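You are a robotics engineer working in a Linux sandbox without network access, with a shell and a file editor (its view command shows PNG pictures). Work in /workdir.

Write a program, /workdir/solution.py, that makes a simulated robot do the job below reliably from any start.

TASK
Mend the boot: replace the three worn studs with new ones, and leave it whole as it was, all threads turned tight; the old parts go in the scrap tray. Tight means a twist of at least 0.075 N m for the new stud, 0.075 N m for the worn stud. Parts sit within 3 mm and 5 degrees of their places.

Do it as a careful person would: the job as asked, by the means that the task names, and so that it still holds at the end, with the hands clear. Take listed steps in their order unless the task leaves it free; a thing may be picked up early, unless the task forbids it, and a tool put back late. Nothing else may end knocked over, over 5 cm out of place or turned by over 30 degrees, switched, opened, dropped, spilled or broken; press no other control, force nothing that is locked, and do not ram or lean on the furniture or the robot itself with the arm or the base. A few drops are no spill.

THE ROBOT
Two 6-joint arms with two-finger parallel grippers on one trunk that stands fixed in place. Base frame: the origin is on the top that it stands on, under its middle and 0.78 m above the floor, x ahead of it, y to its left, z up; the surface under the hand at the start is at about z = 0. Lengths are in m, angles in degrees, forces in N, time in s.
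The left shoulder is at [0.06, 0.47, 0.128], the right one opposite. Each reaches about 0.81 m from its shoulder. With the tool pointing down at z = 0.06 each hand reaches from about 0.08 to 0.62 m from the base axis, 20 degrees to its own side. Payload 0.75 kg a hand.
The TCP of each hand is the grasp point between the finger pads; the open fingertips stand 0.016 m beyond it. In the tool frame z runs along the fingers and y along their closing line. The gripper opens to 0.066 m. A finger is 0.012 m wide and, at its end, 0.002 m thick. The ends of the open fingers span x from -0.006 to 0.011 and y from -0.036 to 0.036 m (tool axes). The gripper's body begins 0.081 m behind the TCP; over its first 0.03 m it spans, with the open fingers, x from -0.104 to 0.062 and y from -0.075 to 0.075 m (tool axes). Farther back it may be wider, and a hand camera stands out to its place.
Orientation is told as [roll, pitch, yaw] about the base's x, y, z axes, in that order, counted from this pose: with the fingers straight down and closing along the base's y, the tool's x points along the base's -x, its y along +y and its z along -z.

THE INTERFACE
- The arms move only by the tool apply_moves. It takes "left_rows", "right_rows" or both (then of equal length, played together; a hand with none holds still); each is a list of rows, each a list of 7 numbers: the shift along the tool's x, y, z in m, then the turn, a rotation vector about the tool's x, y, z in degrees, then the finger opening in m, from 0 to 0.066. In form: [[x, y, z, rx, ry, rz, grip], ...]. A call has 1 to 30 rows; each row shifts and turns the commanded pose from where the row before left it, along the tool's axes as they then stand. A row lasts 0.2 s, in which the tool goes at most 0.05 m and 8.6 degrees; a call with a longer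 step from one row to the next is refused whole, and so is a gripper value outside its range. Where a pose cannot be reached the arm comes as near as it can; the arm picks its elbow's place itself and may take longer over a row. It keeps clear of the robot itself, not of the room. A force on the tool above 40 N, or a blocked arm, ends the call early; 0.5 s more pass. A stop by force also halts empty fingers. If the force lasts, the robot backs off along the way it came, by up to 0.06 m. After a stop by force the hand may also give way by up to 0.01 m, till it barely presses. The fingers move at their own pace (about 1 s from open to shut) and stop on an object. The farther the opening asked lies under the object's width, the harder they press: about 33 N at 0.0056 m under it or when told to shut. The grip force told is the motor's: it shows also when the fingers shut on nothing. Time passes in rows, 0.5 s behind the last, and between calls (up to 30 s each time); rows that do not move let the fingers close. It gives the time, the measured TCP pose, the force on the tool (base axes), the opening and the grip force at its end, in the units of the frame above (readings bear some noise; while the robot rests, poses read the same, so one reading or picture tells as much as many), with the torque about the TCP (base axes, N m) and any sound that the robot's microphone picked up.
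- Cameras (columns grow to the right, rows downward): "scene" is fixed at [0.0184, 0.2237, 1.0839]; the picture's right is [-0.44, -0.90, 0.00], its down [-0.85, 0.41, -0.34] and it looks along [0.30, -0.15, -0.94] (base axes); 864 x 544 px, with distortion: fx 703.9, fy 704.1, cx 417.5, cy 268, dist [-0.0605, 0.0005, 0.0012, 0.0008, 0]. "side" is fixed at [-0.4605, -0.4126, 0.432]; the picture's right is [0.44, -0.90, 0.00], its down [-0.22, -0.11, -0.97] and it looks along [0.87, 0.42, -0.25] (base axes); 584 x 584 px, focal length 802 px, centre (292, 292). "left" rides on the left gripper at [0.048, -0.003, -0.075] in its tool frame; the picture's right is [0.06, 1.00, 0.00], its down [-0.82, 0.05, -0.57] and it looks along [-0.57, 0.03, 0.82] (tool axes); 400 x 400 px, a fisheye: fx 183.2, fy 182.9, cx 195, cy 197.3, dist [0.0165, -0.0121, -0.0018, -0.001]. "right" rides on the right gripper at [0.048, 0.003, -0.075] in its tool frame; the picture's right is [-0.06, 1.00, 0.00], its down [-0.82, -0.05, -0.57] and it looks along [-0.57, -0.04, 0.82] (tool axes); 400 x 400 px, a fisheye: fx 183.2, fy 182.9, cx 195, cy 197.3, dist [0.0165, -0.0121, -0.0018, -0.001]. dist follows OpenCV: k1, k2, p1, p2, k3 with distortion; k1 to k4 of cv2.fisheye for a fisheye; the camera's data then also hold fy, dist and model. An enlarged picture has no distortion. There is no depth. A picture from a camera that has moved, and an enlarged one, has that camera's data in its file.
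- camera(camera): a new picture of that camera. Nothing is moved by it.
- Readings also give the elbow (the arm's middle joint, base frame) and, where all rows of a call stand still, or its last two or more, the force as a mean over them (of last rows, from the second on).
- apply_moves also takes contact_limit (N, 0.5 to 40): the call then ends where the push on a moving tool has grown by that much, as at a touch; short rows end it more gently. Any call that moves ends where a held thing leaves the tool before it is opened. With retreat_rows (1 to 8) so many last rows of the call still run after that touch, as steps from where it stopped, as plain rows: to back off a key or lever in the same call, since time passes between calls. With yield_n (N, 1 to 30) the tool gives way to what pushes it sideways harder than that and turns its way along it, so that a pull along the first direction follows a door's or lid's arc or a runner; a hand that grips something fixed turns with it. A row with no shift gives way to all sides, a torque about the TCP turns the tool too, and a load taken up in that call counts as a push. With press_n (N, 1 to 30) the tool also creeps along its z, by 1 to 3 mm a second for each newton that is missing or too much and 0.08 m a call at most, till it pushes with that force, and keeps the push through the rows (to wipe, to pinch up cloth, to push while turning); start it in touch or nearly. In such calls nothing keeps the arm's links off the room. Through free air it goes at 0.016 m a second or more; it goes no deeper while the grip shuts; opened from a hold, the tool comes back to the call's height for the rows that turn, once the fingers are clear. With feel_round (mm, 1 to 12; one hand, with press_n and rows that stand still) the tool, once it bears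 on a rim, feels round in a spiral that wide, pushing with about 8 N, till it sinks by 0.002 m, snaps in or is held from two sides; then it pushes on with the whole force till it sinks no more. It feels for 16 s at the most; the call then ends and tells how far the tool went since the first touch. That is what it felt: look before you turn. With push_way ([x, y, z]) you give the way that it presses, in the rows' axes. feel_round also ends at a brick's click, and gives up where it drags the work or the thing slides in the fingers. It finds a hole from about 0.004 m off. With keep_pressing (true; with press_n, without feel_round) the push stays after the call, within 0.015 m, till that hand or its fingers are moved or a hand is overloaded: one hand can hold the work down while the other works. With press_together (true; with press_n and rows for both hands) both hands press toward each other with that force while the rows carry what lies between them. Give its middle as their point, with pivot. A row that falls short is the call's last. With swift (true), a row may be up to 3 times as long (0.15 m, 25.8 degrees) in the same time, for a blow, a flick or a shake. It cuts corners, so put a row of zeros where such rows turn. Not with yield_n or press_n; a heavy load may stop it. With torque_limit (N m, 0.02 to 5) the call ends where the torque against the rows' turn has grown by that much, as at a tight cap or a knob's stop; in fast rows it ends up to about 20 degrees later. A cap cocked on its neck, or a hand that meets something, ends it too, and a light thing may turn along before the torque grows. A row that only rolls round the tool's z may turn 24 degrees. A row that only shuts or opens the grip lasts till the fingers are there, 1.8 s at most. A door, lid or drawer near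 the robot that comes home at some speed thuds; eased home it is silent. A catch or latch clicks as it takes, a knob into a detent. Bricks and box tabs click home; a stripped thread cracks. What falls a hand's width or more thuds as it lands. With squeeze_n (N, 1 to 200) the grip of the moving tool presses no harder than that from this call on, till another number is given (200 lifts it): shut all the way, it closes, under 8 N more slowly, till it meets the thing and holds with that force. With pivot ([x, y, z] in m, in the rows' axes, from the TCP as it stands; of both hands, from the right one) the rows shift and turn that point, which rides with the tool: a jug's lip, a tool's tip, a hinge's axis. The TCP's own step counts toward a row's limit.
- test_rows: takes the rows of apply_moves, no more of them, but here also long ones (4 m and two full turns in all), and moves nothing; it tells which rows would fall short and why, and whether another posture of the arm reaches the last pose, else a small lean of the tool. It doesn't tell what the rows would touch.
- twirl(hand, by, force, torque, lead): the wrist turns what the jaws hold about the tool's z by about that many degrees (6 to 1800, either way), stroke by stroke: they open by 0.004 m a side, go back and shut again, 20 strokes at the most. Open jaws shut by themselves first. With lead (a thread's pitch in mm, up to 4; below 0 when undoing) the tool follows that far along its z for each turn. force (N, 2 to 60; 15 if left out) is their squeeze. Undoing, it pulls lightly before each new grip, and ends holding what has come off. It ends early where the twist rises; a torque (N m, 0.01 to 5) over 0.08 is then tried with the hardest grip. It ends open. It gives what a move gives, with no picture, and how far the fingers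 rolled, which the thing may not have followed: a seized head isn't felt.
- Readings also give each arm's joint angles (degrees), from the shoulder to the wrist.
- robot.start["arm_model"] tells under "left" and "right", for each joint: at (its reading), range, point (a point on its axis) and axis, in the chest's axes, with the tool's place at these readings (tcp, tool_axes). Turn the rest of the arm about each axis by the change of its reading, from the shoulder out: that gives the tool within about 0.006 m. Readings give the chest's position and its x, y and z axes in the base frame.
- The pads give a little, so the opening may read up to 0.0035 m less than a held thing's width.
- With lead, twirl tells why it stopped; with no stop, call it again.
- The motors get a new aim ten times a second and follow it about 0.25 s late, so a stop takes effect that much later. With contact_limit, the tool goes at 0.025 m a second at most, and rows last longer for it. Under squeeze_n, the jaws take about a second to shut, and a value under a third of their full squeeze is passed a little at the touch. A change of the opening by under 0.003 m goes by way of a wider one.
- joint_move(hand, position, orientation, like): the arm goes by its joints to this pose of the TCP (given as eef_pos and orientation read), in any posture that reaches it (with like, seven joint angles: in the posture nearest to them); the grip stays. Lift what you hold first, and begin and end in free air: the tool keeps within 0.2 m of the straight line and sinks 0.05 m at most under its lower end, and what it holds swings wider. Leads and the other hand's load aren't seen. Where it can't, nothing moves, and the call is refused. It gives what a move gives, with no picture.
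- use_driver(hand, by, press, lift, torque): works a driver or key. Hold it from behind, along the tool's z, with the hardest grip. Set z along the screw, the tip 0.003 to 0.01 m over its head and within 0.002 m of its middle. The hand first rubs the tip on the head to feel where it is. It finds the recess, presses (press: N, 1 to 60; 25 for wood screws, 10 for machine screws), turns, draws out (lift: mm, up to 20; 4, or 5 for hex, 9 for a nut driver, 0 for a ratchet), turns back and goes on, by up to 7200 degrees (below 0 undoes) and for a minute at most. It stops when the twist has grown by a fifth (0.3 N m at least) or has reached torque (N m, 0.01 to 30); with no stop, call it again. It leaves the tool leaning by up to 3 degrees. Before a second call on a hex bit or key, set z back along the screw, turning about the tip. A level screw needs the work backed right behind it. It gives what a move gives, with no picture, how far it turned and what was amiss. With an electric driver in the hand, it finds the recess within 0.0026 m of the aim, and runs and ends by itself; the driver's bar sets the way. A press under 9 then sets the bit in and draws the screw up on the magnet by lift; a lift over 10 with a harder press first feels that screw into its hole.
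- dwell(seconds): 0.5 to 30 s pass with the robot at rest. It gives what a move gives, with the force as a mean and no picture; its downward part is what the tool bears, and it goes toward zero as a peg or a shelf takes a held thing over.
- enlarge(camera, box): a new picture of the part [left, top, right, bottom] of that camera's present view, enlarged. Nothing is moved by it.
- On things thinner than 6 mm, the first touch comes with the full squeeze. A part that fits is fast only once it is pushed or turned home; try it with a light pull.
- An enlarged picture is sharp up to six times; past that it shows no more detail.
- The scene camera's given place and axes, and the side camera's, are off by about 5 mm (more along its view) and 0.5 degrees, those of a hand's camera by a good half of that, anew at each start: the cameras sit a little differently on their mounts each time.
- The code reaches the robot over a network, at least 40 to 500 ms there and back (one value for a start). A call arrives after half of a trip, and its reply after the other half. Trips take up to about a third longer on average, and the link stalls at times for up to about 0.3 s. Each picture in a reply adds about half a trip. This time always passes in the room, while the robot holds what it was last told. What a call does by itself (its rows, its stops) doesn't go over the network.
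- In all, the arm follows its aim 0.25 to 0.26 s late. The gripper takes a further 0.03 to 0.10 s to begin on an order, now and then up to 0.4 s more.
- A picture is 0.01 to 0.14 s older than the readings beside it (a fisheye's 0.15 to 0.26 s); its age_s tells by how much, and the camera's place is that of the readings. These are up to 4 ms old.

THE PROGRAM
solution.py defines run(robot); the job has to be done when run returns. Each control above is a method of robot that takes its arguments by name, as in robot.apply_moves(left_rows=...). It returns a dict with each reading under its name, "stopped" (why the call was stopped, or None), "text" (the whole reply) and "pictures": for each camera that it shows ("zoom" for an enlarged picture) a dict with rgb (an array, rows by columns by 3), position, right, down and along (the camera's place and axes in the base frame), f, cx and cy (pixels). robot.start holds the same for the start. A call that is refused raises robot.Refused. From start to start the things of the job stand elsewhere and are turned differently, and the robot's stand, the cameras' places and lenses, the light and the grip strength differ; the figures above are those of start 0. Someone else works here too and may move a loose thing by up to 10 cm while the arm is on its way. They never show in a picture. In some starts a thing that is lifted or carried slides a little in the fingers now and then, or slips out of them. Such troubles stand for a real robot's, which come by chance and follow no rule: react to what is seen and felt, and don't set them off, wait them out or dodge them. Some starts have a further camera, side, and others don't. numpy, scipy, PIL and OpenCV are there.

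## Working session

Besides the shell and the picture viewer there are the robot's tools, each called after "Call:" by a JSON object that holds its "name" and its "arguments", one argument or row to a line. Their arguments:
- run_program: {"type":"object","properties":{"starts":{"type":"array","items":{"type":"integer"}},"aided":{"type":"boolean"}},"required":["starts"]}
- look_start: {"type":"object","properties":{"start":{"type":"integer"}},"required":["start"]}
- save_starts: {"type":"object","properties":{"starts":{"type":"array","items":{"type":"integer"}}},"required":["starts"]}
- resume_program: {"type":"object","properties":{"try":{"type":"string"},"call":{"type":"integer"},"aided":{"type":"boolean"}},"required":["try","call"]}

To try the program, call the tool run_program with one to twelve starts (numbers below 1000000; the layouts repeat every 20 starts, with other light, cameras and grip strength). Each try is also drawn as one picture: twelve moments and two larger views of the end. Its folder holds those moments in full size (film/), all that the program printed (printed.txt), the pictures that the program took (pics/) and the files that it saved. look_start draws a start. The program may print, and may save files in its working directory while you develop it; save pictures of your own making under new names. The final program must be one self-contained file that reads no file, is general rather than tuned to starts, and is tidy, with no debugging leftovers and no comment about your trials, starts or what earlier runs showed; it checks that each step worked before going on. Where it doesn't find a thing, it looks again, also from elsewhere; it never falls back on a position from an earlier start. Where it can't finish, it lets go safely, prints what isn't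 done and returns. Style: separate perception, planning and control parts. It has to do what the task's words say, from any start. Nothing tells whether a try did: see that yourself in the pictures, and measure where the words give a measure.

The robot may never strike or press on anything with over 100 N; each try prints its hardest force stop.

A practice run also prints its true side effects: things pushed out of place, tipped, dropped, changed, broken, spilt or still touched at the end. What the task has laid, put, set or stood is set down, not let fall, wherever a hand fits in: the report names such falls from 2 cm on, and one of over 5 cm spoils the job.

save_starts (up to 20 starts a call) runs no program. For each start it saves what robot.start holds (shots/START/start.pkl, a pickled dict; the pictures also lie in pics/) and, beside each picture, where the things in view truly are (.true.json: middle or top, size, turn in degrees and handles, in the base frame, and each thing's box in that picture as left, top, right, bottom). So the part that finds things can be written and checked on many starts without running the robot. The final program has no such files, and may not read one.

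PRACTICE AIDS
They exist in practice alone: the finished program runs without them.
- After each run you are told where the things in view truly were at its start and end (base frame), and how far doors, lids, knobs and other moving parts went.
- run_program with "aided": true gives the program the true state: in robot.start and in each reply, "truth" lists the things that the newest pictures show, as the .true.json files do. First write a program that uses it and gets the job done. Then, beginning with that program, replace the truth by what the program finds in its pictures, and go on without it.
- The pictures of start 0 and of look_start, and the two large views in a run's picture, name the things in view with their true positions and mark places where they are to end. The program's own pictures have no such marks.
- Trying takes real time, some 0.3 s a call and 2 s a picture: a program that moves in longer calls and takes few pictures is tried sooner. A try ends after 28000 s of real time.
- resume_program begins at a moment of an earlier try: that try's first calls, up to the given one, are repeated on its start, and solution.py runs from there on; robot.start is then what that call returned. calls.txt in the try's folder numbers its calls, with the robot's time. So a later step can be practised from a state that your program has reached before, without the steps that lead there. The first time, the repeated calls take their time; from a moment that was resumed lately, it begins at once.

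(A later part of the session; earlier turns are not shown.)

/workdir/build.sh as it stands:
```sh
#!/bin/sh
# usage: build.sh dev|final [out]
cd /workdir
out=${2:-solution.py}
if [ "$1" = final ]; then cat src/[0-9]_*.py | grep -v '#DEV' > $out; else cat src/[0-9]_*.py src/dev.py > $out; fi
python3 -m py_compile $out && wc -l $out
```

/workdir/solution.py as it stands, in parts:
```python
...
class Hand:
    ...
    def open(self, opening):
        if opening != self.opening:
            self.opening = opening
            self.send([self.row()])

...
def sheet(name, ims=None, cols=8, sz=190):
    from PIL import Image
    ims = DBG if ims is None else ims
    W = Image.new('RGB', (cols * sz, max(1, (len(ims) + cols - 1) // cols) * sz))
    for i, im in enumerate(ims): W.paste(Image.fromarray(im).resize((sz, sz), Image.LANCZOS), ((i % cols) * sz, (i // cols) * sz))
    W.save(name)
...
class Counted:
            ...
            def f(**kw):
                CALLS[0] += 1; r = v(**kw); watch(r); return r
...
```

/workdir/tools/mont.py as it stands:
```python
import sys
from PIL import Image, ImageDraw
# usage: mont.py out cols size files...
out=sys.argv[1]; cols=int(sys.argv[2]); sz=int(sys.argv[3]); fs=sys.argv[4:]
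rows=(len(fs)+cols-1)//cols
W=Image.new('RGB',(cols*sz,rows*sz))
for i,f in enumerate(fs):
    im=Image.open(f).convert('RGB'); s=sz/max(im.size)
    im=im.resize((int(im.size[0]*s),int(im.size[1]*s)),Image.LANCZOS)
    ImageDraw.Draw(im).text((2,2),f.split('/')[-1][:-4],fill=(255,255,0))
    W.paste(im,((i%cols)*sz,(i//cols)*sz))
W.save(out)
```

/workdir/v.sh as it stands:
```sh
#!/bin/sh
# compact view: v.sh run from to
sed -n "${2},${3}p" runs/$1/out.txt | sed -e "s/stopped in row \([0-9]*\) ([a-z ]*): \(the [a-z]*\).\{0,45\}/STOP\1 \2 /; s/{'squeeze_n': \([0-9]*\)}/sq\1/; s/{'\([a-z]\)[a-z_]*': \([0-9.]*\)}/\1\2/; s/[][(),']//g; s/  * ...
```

View /tmp/p.png

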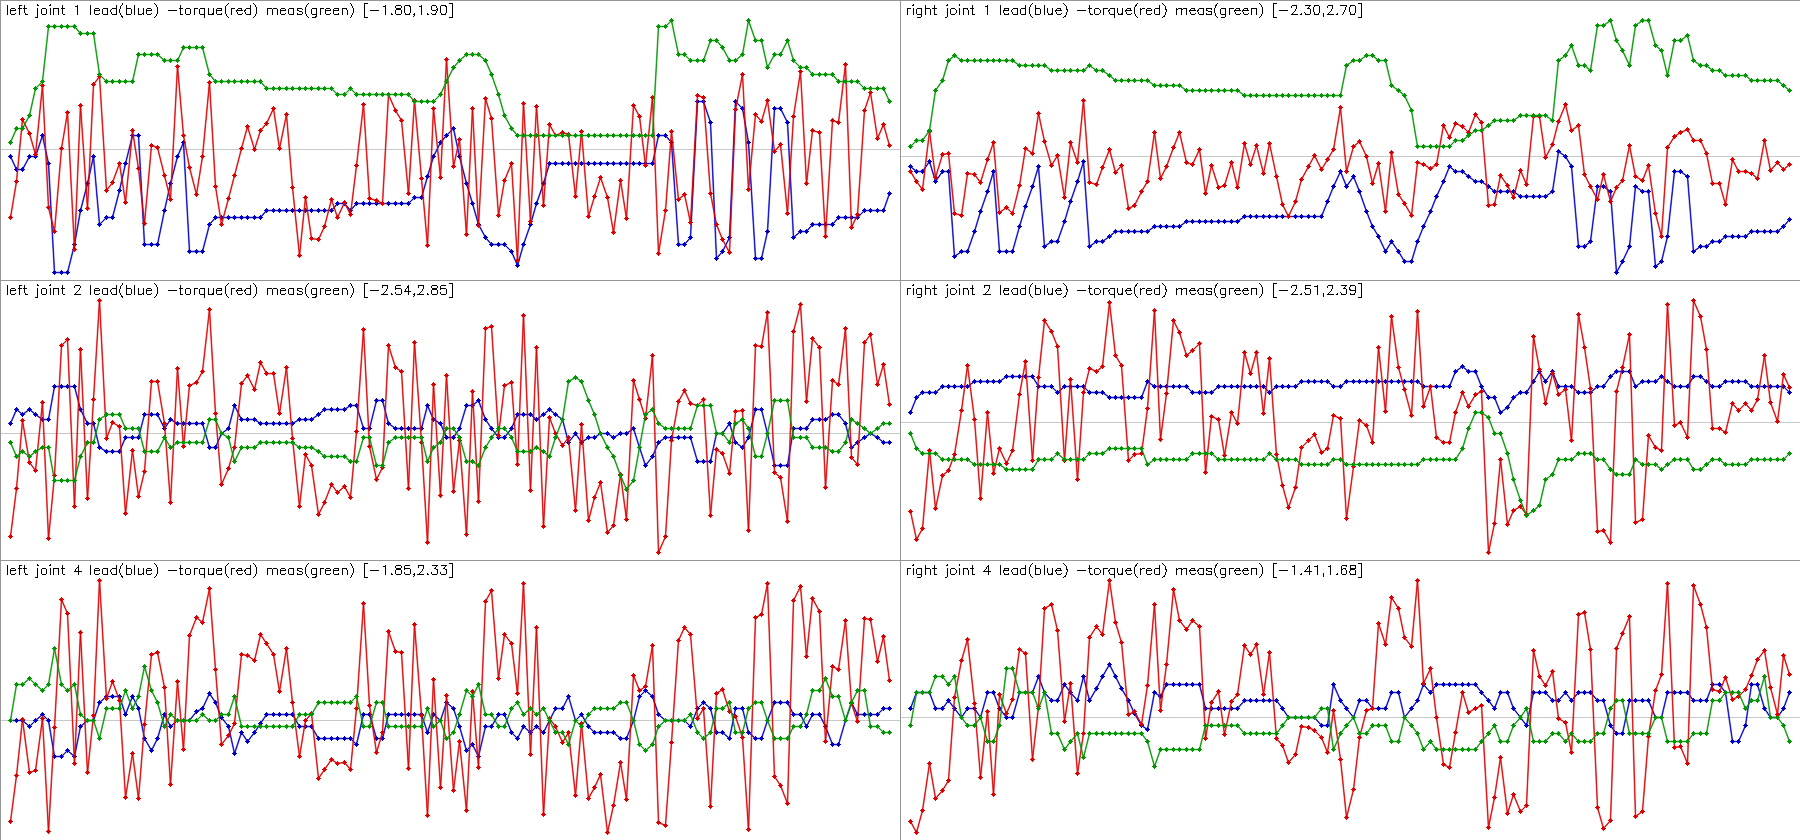

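```bash
cd /workdir && sh build.sh dev >/dev/null; cat > dev/k5.py <<'EOF'
import sys, json, glob; sys.path.insert(0,'/workdir')
from solution import *
from PIL import Image
def pic(f):
    d=json.load(open(f[:-4]+'.json')); d['rgb']=np.array(Image.open(f).convert('RGB')); return d
ims=[]
for s in (204,200,201,233):
    zs=sorted(glob.glob('runs/017_start%d/pics/*_zoom.png'%s))[4:6]
    print(zs,[ (pic(z)['f'],pic(z)['cx'],pic(z)['cy']) for z in zs])
    ims+=zs
os.system('python3 tools/mont.py /tmp/m.png 4 400 '+' '.join(ims))
EOF
python3 dev/k5.py; python3 - <<'EOF'
from PIL import Image
W=Image.new('RGB',(1600,1200)); W.paste(Image.open('/tmp/m.png'),(0,0))
import numpy as np
for i,s in enumerate((204,200)):
    im=Image.open('/workdir/runs/017_start%d/sheet.png'%s); print(im.size)
EOF
```

```text
['runs/017_start204/pics/015_zoom.png', 'runs/017_start204/pics/016_zoom.png'] [(681.4, 478.4, 307.6), (722.6, -55.9, 280.7)]
['runs/017_start200/pics/011_zoom.png', 'runs/017_start200/pics/012_zoom.png'] [(709.8, 474.0, 273.1), (694.1, -57.4, 298.9)]
['runs/017_start201/pics/011_zoom.png', 'runs/017_start201/pics/012_zoom.png'] [(680.6, 474.6, 320.9), (715.7, -59.2, 294.1)]
['runs/017_start233/pics/014_zoom.png', 'runs/017_start233/pics/015_zoom.png'] [(720.0, 471.2, 285.9), (696.5, -61.3, 313.0)]
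(1520, 1710)
(1520, 3040)
```

View /workdir/runs/017_start204/sheet.png

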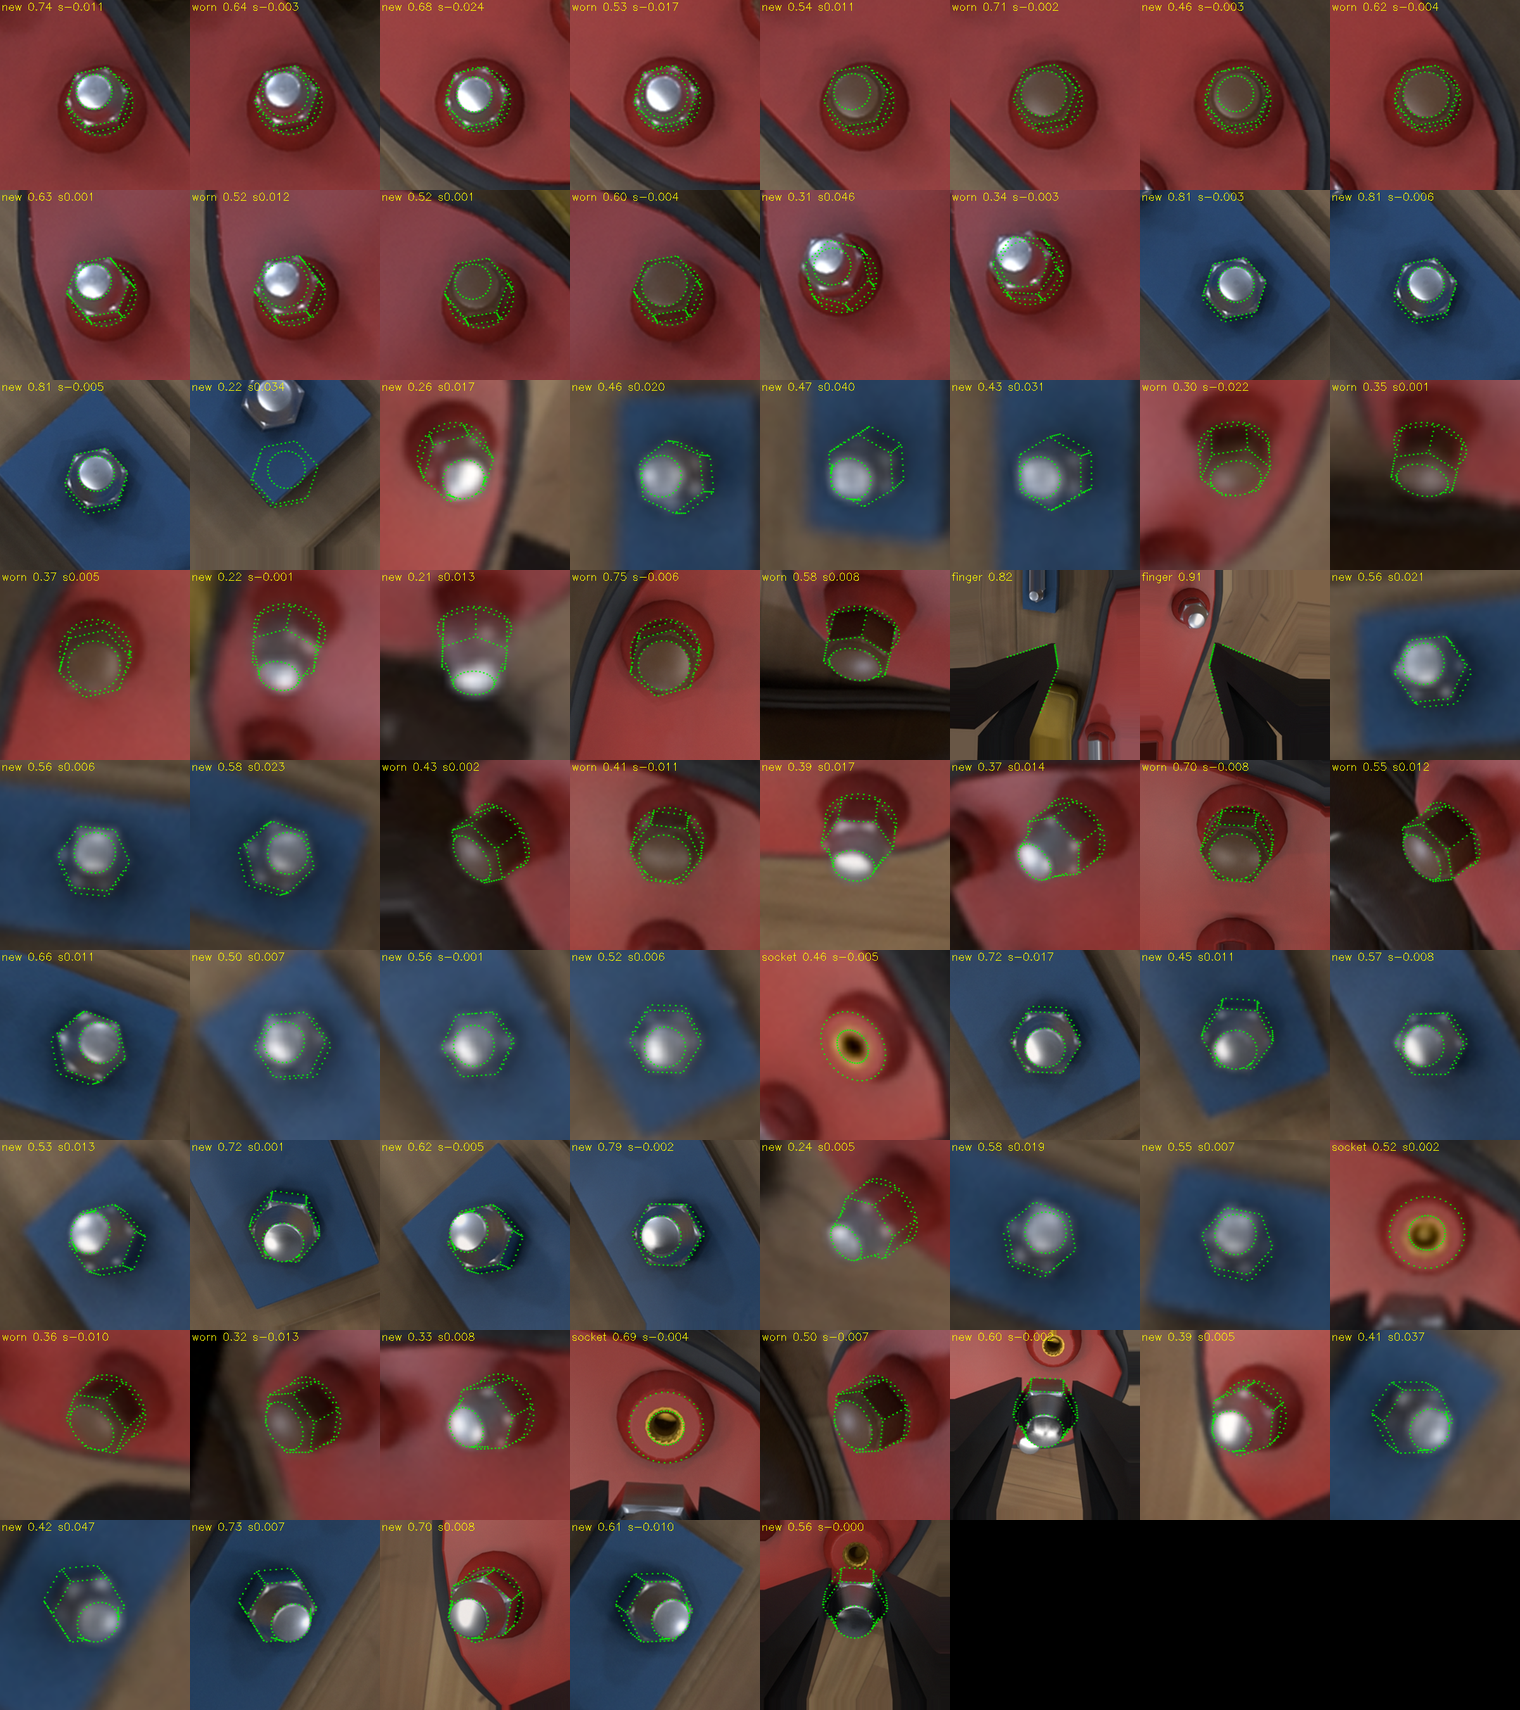

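```bash
cd /workdir && for s in 200 201 202 203 204 205 207 210 216 219 228 233; do echo "$s $(grep -E ' held ' runs/017_start$s/out.txt | grep -v '#' | sed 's/[][]/ /g' | awk '{printf "%.1f,%.1f>%.1f,%.1f(%.0f) ", $10,$12,$3,$5,$7-$14}') | $(grep MOVED runs/017_start$s/out.txt | grep -v stud | sed 's/ *MOVED//; s/  */ /g' | tr -d '\n')"; done; n=$(grep -n "MOVED scrap" runs/017_start233/out.txt | head -1 | cut -d: -f1); sh v.sh 017_start233 $((n-9)) $((n+4)) | cut -c1-130
```

```text
200 1.8,17.4>1.0,17.4(2) 1.0,17.4>0.6,18.2(0) 0.6,21.8>-0.1,22.5(-0) -0.1,22.5>-0.4,23.6(2) 0.2,18.2>-0.4,20.4(1) -0.4,20.4>-0.3,23.1(0)  | 
201 0.5,19.4>0.2,19.7(-1) 0.2,19.7>-0.5,20.7(1)  | 
202 0.1,20.6>-0.7,22.6(1) -0.7,22.6>-1.4,23.6(0) -1.4,20.5>-1.3,21.6(-0) -1.3,21.6>-1.1,22.2(2) 0.4,19.5>-0.1,21.3(1) -0.1,21.3>-0.8,22.5(1)  |  scrap tray [0. 3. 0.] 180 #455
203 0.9,18.1>0.3,18.8(-1) 0.3,18.8>-0.2,19.7(1) -1.9,18.0>-2.1,19.3(1) -2.1,19.3>-1.5,18.5(0)  | 
204 -0.2,19.5>-0.2,19.8(-1) -0.2,19.8>0.1,19.8(2)  | 
205 -0.2,20.5>-0.3,22.1(0) -0.3,22.1>-0.6,23.0(2)  | 
207 0.2,19.9>0.0,19.4(-1) 0.0,19.4>-0.7,20.7(1)  | 
210 0.5,20.8>2.1,23.2(1) 2.1,23.2>1.4,25.3(0) 0.3,18.1>-0.5,21.7(-0) -0.5,21.7>-0.7,22.4(2)  | 
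216 1.0,19.7>0.2,21.1(1) 0.2,21.1>0.3,20.9(-0) 0.3,18.8>-0.3,18.4(-1) -0.3,18.4>-0.4,18.6(0) 1.5,19.3>0.8,20.6(1) 0.8,20.6>0.8,20.7(1)  | 
219 1.1,18.3>0.4,18.4(1) 0.4,18.4>0.1,19.1(1) -1.1,19.2>-1.5,19.7(-0) -1.5,19.7>-2.1,21.0(1) -0.1,18.2>-0.9,20.1(1) -0.9,20.1>-1.2,20.9(2)  | 
228 0.0,18.8>-0.4,18.1(-0) -0.4,18.1>-0.4,18.4(1)  | 
233 -0.4,18.6>-1.3,19.2(1) -1.3,19.2>-1.6,19.7(0) 0.6,20.6>0.2,21.2(0) 0.2,21.2>-0.6,22.8(2) -0.6,18.2>-0.6,20.7(1) -0.6,20.7>-0.6,22.8(0)  |  scrap tray [1. 5. 0.] -180 #461
 #455 t732 l n3 285.4 -168.7 35.7 L27.8 w143 el32 g15.4 F 0.1 1.3 1.4 Tz 0.01 worn 0.284 -0.163 0.037 26.0 27 
 #456 t734 l n3 284.6 -167.9 25.5 L26.8 w144 el31 g15.4 F -2.1 13. -0.4 Tz -0.00 worn 0.283 -0.162 0.027 25.0 26 
 #457 t735 l n3 284.5 -167.9 24.7 L26.5 w144 el30 g15.4 F -0.6 3.2 3. Tz -0.01 worn 0.283 -0.163 0.026 25.0 26 
 #458 t736 l n3 284.8 -168.8 24.3 L26.8 w144 el30 g15.4 F -2.4 7.9 4.2 Tz -0.01 worn 0.283 -0.163 0.026 25.0 26 
 #459 t738 l n3 285. -169.1 24.2 L26.9 w144 el30 g15.4 F -2.1 10.1 6.3 Tz 0.05 worn 0.284 -0.164 0.026 25.0 26 
 #460 t739 l n1 281.3 -170. 21.3 L26.7 w144 el30 g29.1 F -2.3 4.9 5.6 Tz -0.05 
 MOVED worn stud 283. -155. 24. 33 45 #461
 MOVED worn stud 251. -196. 24. -38 90 #461
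 MOVED worn stud 261. -213. 26. -71 0 #461
 MOVED scrap tray 1. 5. 0. -180 #461
 #461 t743 l n17 284.9 -168.4 204.1 L40.7 w143 el32 g29.5 F 3.3 -14.4 3.3 Tz 0.03 
 #462 t746 l n12 285.3 -168.3 207.9 L41.1 w-125 el32 g29.5 F 2.8 -10.7 1.9 Tz 0.03 
 #463 t749 l n11 257.9 90.2 205.6 L0.7 w-119 el72 g29.5 F 3.1 -7.8 0.6 Tz 0.00 
 #464 t750 l n1 257.4 90.6 205.6 L1.0 w-119 el72 g66.0 F 2.3 -6.6 0.6 Tz -0.03 
```

```bash
cd /workdir && wc -l src/*.py && cat build.sh && cat src/1_geometry.py src/2_perception.py
```

```text
  101 src/1_geometry.py
  409 src/2_perception.py
  269 src/3_estimation.py
  148 src/4_planning.py
  233 src/5_control.py
  157 src/6_looking.py
  192 src/7_job.py
   71 src/dev.py
 1580 total
#!/bin/sh
# usage: build.sh dev|final [out]
cd /workdir
out=${2:-solution.py}
if [ "$1" = final ]; then cat src/[0-9]_*.py | grep -v '#DEV' > $out; else cat src/[0-9]_*.py src/dev.py > $out; fi
python3 -m py_compile $out && wc -l $out
"""Mend a football boot: change its worn studs for new ones and put the old ones in the scrap tray.

Parts: geometry, perception (pictures -> things), estimation (things and arms in one frame),
planning (which hand, how it is held), control (moves and wrist strokes), and the job itself.
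Lengths are in m and angles in degrees, except where a name or a comment says mm.
"""
import itertools
from dataclasses import dataclass, field

import cv2
import numpy as np
from scipy.ndimage import map_coordinates
from scipy.spatial.transform import Rotation


# ======================================================================================
# Geometry
# ======================================================================================

MM = 1e-3
RAD = np.pi / 180
UP = np.array([0.0, 0.0, 1.0])
POINT_DOWN = np.diag([-1.0, 1.0, -1.0])     # the tool's axes at orientation zero


class Trouble(Exception):
    """A step that could not be done; the text says which."""


def norm(v):
    return np.linalg.norm(v, axis=-1)


def unit(v):
    return v / np.maximum(norm(v), 1e-12)[..., None]


def skew(v):
    return np.array([[0, -v[2], v[1]], [v[2], 0, -v[0]], [-v[1], v[0], 0]])


def turn(vector):
    """Rotation matrix of a rotation vector in degrees."""
    angle = np.sqrt(np.dot(vector, vector)) + 1e-12
    k = skew(np.asarray(vector) / angle)
    return np.eye(3) + np.sin(angle * RAD) * k + (1 - np.cos(angle * RAD)) * k @ k


def turn_vector(matrix):
    return Rotation.from_matrix(matrix).as_rotvec() / RAD


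def turn_between(a, b):
    """The shortest rotation vector that takes direction a to direction b."""
    axis = np.cross(a, b)
    return unit(axis) * np.arctan2(norm(axis), np.dot(a, b)) / RAD


def wrap(angle, period=360):
    return (angle + period / 2) % period - period / 2


def orthonormal(columns):
    u, _, vt = np.linalg.svd(np.column_stack(columns).astype(float))
    return u @ vt


def level(xy, z):
    """Points given by x and y, at the height z."""
    xy = np.asarray(xy, float)[..., :2]
    return np.concatenate([xy, np.full(xy.shape[:-1] + (1,), z)], -1)


@dataclass
class Pose:
    p: np.ndarray
    R: np.ndarray

    def __matmul__(self, other):
        if isinstance(other, Pose):
            return Pose(self.p + self.R @ other.p, self.R @ other.R)
        return self.p + np.asarray(other) @ self.R.T

    def inverse(self):
        return Pose(-self.R.T @ self.p, self.R.T)

    def shifted(self, by):
        return Pose(self.p + by, self.R)

    @staticmethod
    def about(point, vector):
        """A turn about an axis through the point."""
        R = turn(vector)
        return Pose(point - R @ point, R)


def read_tool(reading, side):
    angles = Rotation.from_euler("xyz", reading[side + "_orientation"], degrees=True)
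    return Pose(np.array(reading[side + "_eef_pos"], float), angles.as_matrix() @ POINT_DOWN)


# ======================================================================================
# Perception
# ======================================================================================

# The parts, in mm. A stud's origin lies on its axis, on the face that seats.
HEX_RADIUS, HEX_HEIGHT, SHANK_LENGTH, PITCH = 9.6, 9.6, 6.0, 1.0
CAPS = {"new": (7.8, 5.3, 7.8), "worn": (7.75, 6.8, 2.0)}      # lower radius, upper radius, height
BOSS_RADIUS, INSERT_RADIUS = 9.85, 4.75
# Edges of the left or right finger, from its pad: the tip, and the two that run back from it.
FINGER_EDGES = [((8.43, 0, 16.5), (-1.16, 0, 16.6)), ((-1.16, 0, 16.6), (-8.28, 2.03, -3.5)),
                ((8.43, 2.7, 16.5), (12.07, 10.8, -1.5))]
# Hue range and least saturation.
COLOURS = {"red": (-14, 14, 0.34), "blue": (192, 232, 0.28), "yellow": (38, 58, 0.56)}


class View:
    """A picture with the pose of its camera, by default the pose that came with it."""

    def __init__(self, picture, pose=None):
        self.picture = picture
        self.rgb = picture["rgb"]
        self.size = np.array(self.rgb.shape[1::-1])
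        self.focal = np.array([picture["f"], picture.get("fy", picture["f"])])
        self.centre = np.array([picture["cx"], picture["cy"]]) - 0.5
        self.pose = pose or Pose(np.array(picture["position"], float),
                                 orthonormal([picture[k] for k in ("right", "down", "along")]))

    def pixels(self, points):
        d = (points - self.pose.p) @ self.pose.R
        k = self.picture.get("dist")
        if self.picture.get("model") == "fisheye":
            t = np.arctan2(norm(d[..., :2]), d[..., 2])
            q = unit(d[..., :2]) * (t * np.polyval([*k[3::-1], 1], t * t))[..., None]
        else:
            q = d[..., :2] / np.maximum(d[..., 2:], 1e-6)
            if k is not None:
                x, y = np.moveaxis(np.clip(q, -1.5, 1.5), -1, 0)
                r2 = x * x + y * y
                q = q * np.polyval([k[4], k[1], k[0], 1], r2)[..., None] + np.stack(
                    [2 * k[2] * x * y + k[3] * (r2 + 2 * x * x), k[2] * (r2 + 2 * y * y) + 2 * k[3] * x * y], -1)
        return q * self.focal + self.centre

    def shows(self, points, margin=2):
        u = self.pixels(points)
        ahead = unit(points - self.pose.p) @ self.pose.R[:, 2] > 0.42
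        return ahead & (u > margin).all(-1) & (u < self.size - 1 - margin).all(-1)

    def colours(self, points):
        u = self.pixels(points).astype(np.float32)
        return cv2.remap(self.rgb, u[..., 0], u[..., 1], cv2.INTER_CUBIC, borderMode=cv2.BORDER_REPLICATE)

    def box(self, points, margin):
        """The part of the picture to enlarge so that it holds the points with a margin round them."""
        points = np.atleast_2d(points)
        u = self.pixels(points)
        half = np.ptp(u, axis=0) / 2 + self.focal * margin / norm(points - self.pose.p).min()
        half = np.clip(half, self.size.min() / 12, self.size / 2)
        middle = np.clip((u.min(0) + u.max(0)) / 2, half, self.size - half)
        return [int(v) for v in (*(middle - half), *(middle + half))]


def meet_level(origin, direction, z):
    return origin + direction * (z - origin[2]) / direction[..., 2:]


# ---- Coloured things -----------------------------------------------------------------

class TopView:
    """A picture redrawn as a map of the level plane through a point."""

    def __init__(self, view, middle, half, step=0.002):
        self.step, self.z = step, middle[2]
        self.origin = middle[:2] - half
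        n = int(2 * half / step) + 1
        points = self.points(np.stack(np.meshgrid(np.arange(n), np.arange(n)), -1))
        self.seen = view.shows(points)
        self.rgb = view.colours(points)

    def points(self, cells):
        return level(self.origin + np.asarray(cells) * self.step, self.z)

    def cells(self, points):
        return (np.asarray(points)[..., :2] - self.origin) / self.step

    def mask(self, colour):
        low, high, saturation = COLOURS[colour]
        hsv = cv2.cvtColor(cv2.GaussianBlur(self.rgb, (0, 0), 0.7).astype(np.float32) / 255, cv2.COLOR_RGB2HSV)
        hue = abs(wrap(hsv[..., 0] - (low + high) / 2)) < (high - low) / 2
        return (hue & (hsv[..., 1] > saturation) & (hsv[..., 2] > 0.1) & self.seen).astype(np.uint8)

    def blobs(self, colour, width, length):
        """Outlines of that colour whose width and length lie in these ranges, the largest first."""
        mask = cv2.morphologyEx(self.mask(colour), cv2.MORPH_CLOSE, np.ones((3, 3), np.uint8))
        mask = cv2.morphologyEx(mask, cv2.MORPH_OPEN, np.ones((3, 3), np.uint8))
        outlines, _ = cv2.findContours(mask, cv2.RETR_EXTERNAL, cv2.CHAIN_APPROX_NONE)
        found = []
        for outline in sorted(outlines, key=cv2.contourArea, reverse=True):
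            box = cv2.minAreaRect(outline)
            short, long = np.sort(box[1]) * self.step
            if width[0] < short < width[1] and length[0] < long < length[1] \
                    and cv2.contourArea(outline) > 0.55 * box[1][0] * box[1][1]:
                found.append(Blob(self.points(cv2.convexHull(outline)[:, 0]), self.points(cv2.boxPoints(box))))
        return found


@dataclass
class Blob:
    outline: np.ndarray
    corners: np.ndarray

    @property
    def middle(self):
        return self.corners.mean(0)

    def depth_of(self, points):
        """How far the points lie inside the outline, seen from above (below zero: outside)."""
        outline = (self.outline[:, :2] / MM).astype(np.float32)
        return np.array([cv2.pointPolygonTest(outline, (float(x), float(y)), True)
                         for x, y in np.atleast_2d(points)[:, :2] / MM]) * MM


def find_sole(view, near):
    return next(iter(TopView(view, near, 0.45).blobs("red", (0.05, 0.16), (0.18, 0.40))), None)


def find_rack(view, near):
    blobs = TopView(view, near, 0.35).blobs("blue", (0.025, 0.07), (0.08, 0.22))
    return min(blobs, key=lambda b: norm(b.middle - near), default=None)


def find_tray(view, near):
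    blobs = TopView(view, near, 0.35).blobs("yellow", (0.06, 0.115), (0.09, 0.155))
    return min(blobs, key=lambda b: norm(b.middle - near), default=None)


def free_spots(view, tray):
    """Points well inside the tray, each with its distance to the nearest thing that lies there."""
    top = TopView(view, tray.middle, 0.07)
    room = cv2.distanceTransform(top.mask("yellow"), cv2.DIST_L2, 3) * top.step
    cells = np.array(list(itertools.product(range(0, len(room), 5), repeat=2)))
    cells = cells[tray.depth_of(top.points(cells)) > 0.027]
    return [(top.points(cell), room[cell[1], cell[0]]) for cell in cells]


# ---- Studs and sockets, by their outlines --------------------------------------------

def circle(radius, z, count, start=0.0):
    a = start + np.arange(count) * 2 * np.pi / count
    return (np.stack([radius * np.cos(a), radius * np.sin(a), np.full(count, float(z))], 1),
            np.stack([-np.sin(a), np.cos(a), 0 * a], 1))


def line(a, b, count):
    a, b = np.asarray(a, float), np.asarray(b, float)
    return a + (b - a) * (np.arange(count)[:, None] + 0.5) / count, np.tile(unit(b - a), (count, 1))


def hidden_by_cone(points, eye, r0, z0, r1, z1, sides):
    """Which points a many-sided cone stump hides from the eye."""
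    a = (np.arange(sides) + 0.5) * 2 * np.pi / sides
    inner = np.cos(np.pi / sides)
    slope = (r0 - r1) * inner / (z1 - z0)
    normals = np.vstack([np.stack([np.cos(a), np.sin(a), np.full(sides, slope)], 1), UP, -UP])
    offsets = np.r_[np.full(sides, r0 * inner + slope * z0), z1, -z0]
    rate = unit(eye - points) @ normals.T
    t = (offsets - points @ normals.T) / np.where(abs(rate) < 1e-9, 1e-9, rate)
    return np.where(rate < 0, t, 0).max(1).clip(0) < np.where(rate >= 0, t, 1e9).min(1)


def edges_of(kind, eye, on_boss):
    """Points and tangents of the edges that an eye sees of a stud or socket, in its own frame, in mm."""
    parts = [circle(BOSS_RADIUS, 0, 40)] if on_boss else []
    if kind == "socket":
        parts.append(circle(INSERT_RADIUS, 0, 40))
        return tuple(np.vstack(column) for column in zip(*parts))
    r0, r1, height = CAPS[kind]
    top = HEX_HEIGHT + height
    corners, _ = circle(HEX_RADIUS, HEX_HEIGHT, 6)
    down = -HEX_HEIGHT * UP
    for a, b in zip(corners, np.roll(corners, 1, 0)):
        parts += [line(a, b, 8), line(a, a + down, 6), line(a + down, b + down, 6)]
    parts.append(circle(r1, top, 32))
    grazing = (r0 - (r0 - r1) / height * (eye[2] - HEX_HEIGHT)) / max(norm(eye[:2]), 1e-9)
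    if abs(grazing) < 0.97:
        for a in np.arctan2(eye[1], eye[0]) + np.arccos(grazing) * np.array([1, -1]):
            out = np.array([np.cos(a), np.sin(a), 0])
            parts.append(line(r0 * out + HEX_HEIGHT * UP, r1 * out + top * UP, max(2, int(height))))
    points, tangents = (np.vstack(column) for column in zip(*parts))
    hidden = (hidden_by_cone(points, eye, HEX_RADIUS - 0.1, 0, HEX_RADIUS - 0.1, HEX_HEIGHT - 0.05, 6)
              | hidden_by_cone(points, eye, r0 - 0.1, HEX_HEIGHT - 0.1, r1 - 0.1, top - 0.05, 24))
    return points[~hidden], tangents[~hidden]


def mark_of(kind):
    """The point of a stud or socket whose bearing the pictures give best, from its seat."""
    return UP * (HEX_HEIGHT + CAPS[kind][2] / 2) * MM if kind in CAPS else 0 * UP


def pixels_per_mm(view, point):
    across = unit(np.cross(point - view.pose.p, view.pose.R[:, 1]))
    return norm(view.pixels(point + across * MM) - view.pixels(point))


class Patch:
    """The surroundings of a point, redrawn as if the camera looked right at it, with their edges."""

    def __init__(self, view, point, half_mm, scale):
        self.eye, self.scale = view.pose.p, scale                 # scale: pixels per mm
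        self.distance = norm(point - self.eye)
        z = unit(point - self.eye)
        x = unit(np.cross(view.pose.R[:, 1], z))
        self.axes = np.column_stack([x, np.cross(z, x), z])
        self.focal, self.half = scale * self.distance / MM, int(half_mm * scale)
        self.grain = scale / pixels_per_mm(view, point)           # size of a picture's pixel here
        steps = np.arange(-self.half, self.half + 1)
        points = self.eye + self.ray(np.stack(np.meshgrid(steps, steps), -1))
        self.rgb, seen = view.colours(points), view.shows(points)
        smooth = cv2.GaussianBlur(np.sqrt(self.rgb.astype(np.float32) + 8), (0, 0), max(0.8, 0.5 * self.grain))
        gx, gy = (cv2.Sobel(smooth, -1, *order) / 8 * seen[..., None] for order in ((1, 0), (0, 1)))
        self.tensor = [(gx * gx).sum(2), (gx * gy).sum(2), (gy * gy).sum(2)]
        contrast = np.sqrt(self.tensor[0] + self.tensor[2])[seen]
        self.faint = (np.percentile(contrast, 75) if seen.any() else 1) + 1e-3
        self.maps = {}

    def ray(self, offset):
        """Direction of the pixel that lies so far from the middle."""
        offset = np.asarray(offset) / self.focal
        return unit(np.concatenate([offset, np.ones_like(offset[..., :1])], -1)) @ self.axes.T

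    def offsets(self, points):
        d = (points - self.eye) @ self.axes
        return self.focal * d[..., :2] / d[..., 2:]

    def draw(self, pose, points, tangents):
        """Edge points (mm, in the pose's frame) as places and normals in the patch, and which were kept."""
        u = self.offsets(pose @ (points * MM))
        along = self.offsets(pose @ ((points + 0.1 * tangents) * MM)) - u
        kept = norm(along) > 0.025 * self.scale
        return u[kept], unit(along[kept])[:, ::-1] * [-1, 1], kept

    def agreement(self, tensor, normal):
        """Near 1 where a clear edge has this normal, below 0 where one runs across it."""
        xx, xy, yy = tensor
        across = xx * normal[..., 0] ** 2 + 2 * xy * normal[..., 0] * normal[..., 1] + yy * normal[..., 1] ** 2
        contrast = np.sqrt(xx + yy)
        return (2 * across - xx - yy) / (contrast + 1e-6) / (contrast + self.faint)

    def sample(self, u):
        return [map_coordinates(t, [u[..., 1] + self.half, u[..., 0] + self.half], order=1) for t in self.tensor]

    def search(self, u, normals, reach):
        """The mean agreement of an outline, for each shift of up to so many pixels."""
        total = np.zeros((2 * reach + 1, 2 * reach + 1), np.float32)
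        bins = np.round(np.arctan2(normals[:, 1], normals[:, 0]) / np.pi * 12).astype(int) % 12
        for (x, y), k in zip(np.round(u).astype(int) + self.half, bins):
            if k not in self.maps:
                a = k * np.pi / 12
                self.maps[k] = self.agreement(self.tensor, np.array([np.cos(a), np.sin(a)])).astype(np.float32)
            if min(x, y) >= reach and max(x, y) + reach <= 2 * self.half:
                total += self.maps[k][y - reach:y + reach + 1, x - reach:x + reach + 1]
        return total / len(u)

    def nearest_edges(self, u, normals, reach):
        """For each point, how far along its normal the best edge lies, and how good that is."""
        steps = np.linspace(-reach, reach, int(4 * reach) * 2 + 1)
        tensor = self.sample(u[:, None] + steps[None, :, None] * normals[:, None])
        agree = self.agreement(tensor, normals[:, None])
        height = np.sqrt(tensor[0] + tensor[2]) * np.clip(agree, 0, 1)
        ridge = (height[:, 1:-1] > height[:, :-2]) & (height[:, 1:-1] >= height[:, 2:])
        merit = np.where(ridge, agree[:, 1:-1] * np.exp(-0.5 * (steps[1:-1] / reach) ** 2), 0)
        best = merit.argmax(1) + 1
        a, b, c = (height[np.arange(len(u)), best + k] for k in (-1, 0, 1))
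        fine = np.clip(0.5 * (a - c) / np.minimum(a - 2 * b + c, -1e-9), -1, 1)
        return steps[best] + (steps[1] - steps[0]) * fine, merit.max(1).clip(0)


def peaks(scores, least, apart, count):
    """The best separate maxima of a search, as (score, shift)."""
    rows, columns = np.nonzero((scores >= cv2.dilate(scores, np.ones((apart, apart)))) & (scores > least))
    best = np.argsort(-scores[rows, columns])[:count]
    return [(scores[rows[k], columns[k]], np.array([columns[k], rows[k]]) - len(scores) // 2) for k in best]


@dataclass
class Sighting:
    kind: str
    pose: Pose          # of the seat, at the distance that the outline's size gives
    score: float

    @property
    def mark(self):
        return self.pose @ mark_of(self.kind)

    @property
    def yaw(self):
        return np.arctan2(self.pose.R[1, 0], self.pose.R[0, 0]) / RAD % 60


def locate(view, guess, kind, on_boss, window_mm, spins=(0,), size_spread=0.015, tilt_spread=0.05):
    """Fit the outline of a stud or socket near a guessed pose, first trying it at each of the spins."""
    mark = mark_of(kind)
    native = pixels_per_mm(view, guess @ mark)
    patch = Patch(view, guess @ mark, 22 + window_mm, float(np.clip(1.5 * native, 2.5, 6)))

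    def outline(pose):
        points, tangents = edges_of(kind, pose.inverse() @ patch.eye / MM, on_boss)
        u, normals, kept = patch.draw(pose, points, tangents)
        return u, normals, points[kept] * MM

    starts = []
    for spin in spins:
        pose = guess @ Pose.about(mark, spin * UP)
        scores = patch.search(*outline(pose)[:2], int(window_mm * patch.scale))
        starts += [(score, shift, pose.R) for score, shift in peaks(scores, -1, 3, 1)]
    _, shift, R = max(starts, key=lambda start: start[0])

    state = np.r_[shift, np.zeros(4)]           # shift in the patch, growth, turn about its own axes
    noise = max(0.2, 0.25 / native) * patch.scale
    prior = np.r_[0.01, 0.01, (noise / np.array([size_spread, tilt_spread, tilt_spread, 8])) ** 2]

    def pose_of(x):
        axes = R @ turn(x[3:])
        return Pose(patch.eye + patch.ray(x[:2]) * patch.distance / (1 + x[2]) - axes @ mark, axes)

    for step in range(6):
        pose = pose_of(state)
        u, normals, points = outline(pose)
        reach = max(0.9, 0.9 / native) if step < 3 else max(0.6, 0.7 / native)
        gap, quality = patch.nearest_edges(u, normals, reach * patch.scale)
        slopes = np.column_stack([((patch.offsets(pose_of(state + 0.01 * e) @ points) - u) * normals).sum(1) / 0.01
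                                  for e in np.eye(6)])
        change = np.zeros(6)
        for _ in range(4):
            weight = quality / (1 + ((gap - slopes @ change) / noise) ** 2)
            change = np.linalg.solve(slopes.T @ (slopes * weight[:, None]) + np.diag(prior),
                                     slopes.T @ (weight * gap) - prior * state * [0, 0, 1, 1, 1, 0])
        state = state + change
    u, normals, _ = outline(pose_of(state))
    score = float(patch.agreement(patch.sample(u), normals).mean())
    debug_patch(patch, u, "%s %.2f s%.3f" % (kind, score, state[2]))  #DEV
    return Sighting(kind, pose_of(state), score)


ANY_SPIN = tuple(np.arange(0, 60, 10.0))


def candidates(view, guess, kind, on_boss, window_mm, spins=(0,), count=5):
    """Roughly where such a thing may be within a wide window, as (score, direction from the camera)."""
    patch = Patch(view, guess @ mark_of(kind), 20 + window_mm, 1.5)
    scores = []
    for spin in spins:
        pose = Pose(guess.p, guess.R @ turn(spin * UP))
        u, normals, _ = patch.draw(pose, *edges_of(kind, pose.inverse() @ patch.eye / MM, on_boss))
        scores.append(patch.search(u, normals, int(1.5 * window_mm)))
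    return [(score, patch.ray(shift)) for score, shift in peaks(np.max(scores, 0), 0.15, 13, count)]


def looks_worn(view, sighting):
    """Worn studs are brown all over, new ones are bare metal."""
    top = np.vstack([circle(radius, HEX_HEIGHT + 2, 24)[0] for radius in (2, 3.5, 5, 6.5, 7.5)]) * MM
    hue, saturation, _ = cv2.cvtColor(view.colours((sighting.pose @ top)[None]).astype(np.float32) / 255,
                                      cv2.COLOR_RGB2HSV)[0].T
    return np.mean((hue > 12) & (hue < 55) & (saturation > 0.2)) > 0.52


def scan(view, blob, kinds, on_boss, least=0.38):
    """All studs of these kinds that stand within a blob."""
    z, eye = blob.middle[2], view.pose.p
    low, high = blob.outline.min(0), blob.outline.max(0)
    tiles = [np.array([x, y, z]) for x in np.arange(low[0] + 0.03, high[0] + 0.03, 0.06)
             for y in np.arange(low[1] + 0.03, high[1] + 0.03, 0.06)]
    rough = [(score, meet_level(eye, ray, z + mark_of(kind)[2]) - mark_of(kind))
             for tile in tiles if blob.depth_of(tile)[0] > -0.045 for kind in kinds
             for score, ray in candidates(view, Pose(tile, np.eye(3)), kind, on_boss, 38, ANY_SPIN, 3)]
    tried, found = [], []
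    for score, seat in sorted(rough, key=lambda r: -r[0]):
        if score < 0.7 * least or blob.depth_of(seat)[0] < -0.006 or not view.shows(seat, 15) \
                or any(norm(seat - other) < 0.008 for other in tried):
            continue
        tried.append(seat)
        fits = [locate(view, Pose(seat, np.eye(3)), kind, on_boss, 6, ANY_SPIN, 0.06) for kind in kinds]
        found.append(max(fits, key=lambda fit: fit.score + 0.3 * (looks_worn(view, fit) == (fit.kind == "worn"))))
    kept = []
    for fit in sorted(found, key=lambda f: -f.score):
        place = meet_level(eye, fit.pose.p - eye, z)
        if fit.score > least and all(norm(place - other) > 0.02 for other, _ in kept):
            kept.append((place, fit))
    return [fit for _, fit in kept]


def locate_finger(view, opening, sign):
    """Where a finger shows in a view posed in the tool's frame: (its point, its direction, score)."""
    parts = [line(a, b, 14) for a, b in FINGER_EDGES]
    points, tangents = (np.vstack(column) * [1, sign, 1] for column in zip(*parts))
    pad = Pose(np.array([0, sign * opening / 2, 0]), np.eye(3))
    middle = pad @ (points.mean(0) * MM)
    patch = Patch(view, middle, 34, 4)
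    u, normals, _ = patch.draw(pad, points, tangents)
    score, shift = peaks(patch.search(u, normals, 44), -1, 3, 1)[0]
    for _ in range(3):
        moved = pad.shifted(patch.eye + patch.ray(shift) * patch.distance - middle)
        u, normals, _ = patch.draw(moved, points, tangents)
        gap, quality = patch.nearest_edges(u, normals, 3.0)
        weight = quality / (1 + gap ** 2)
        shift = shift + np.linalg.lstsq(normals * weight[:, None], gap * weight, rcond=None)[0]
    debug_patch(patch, u, "finger %.2f" % score)  #DEV
    return middle, patch.ray(shift), score
```

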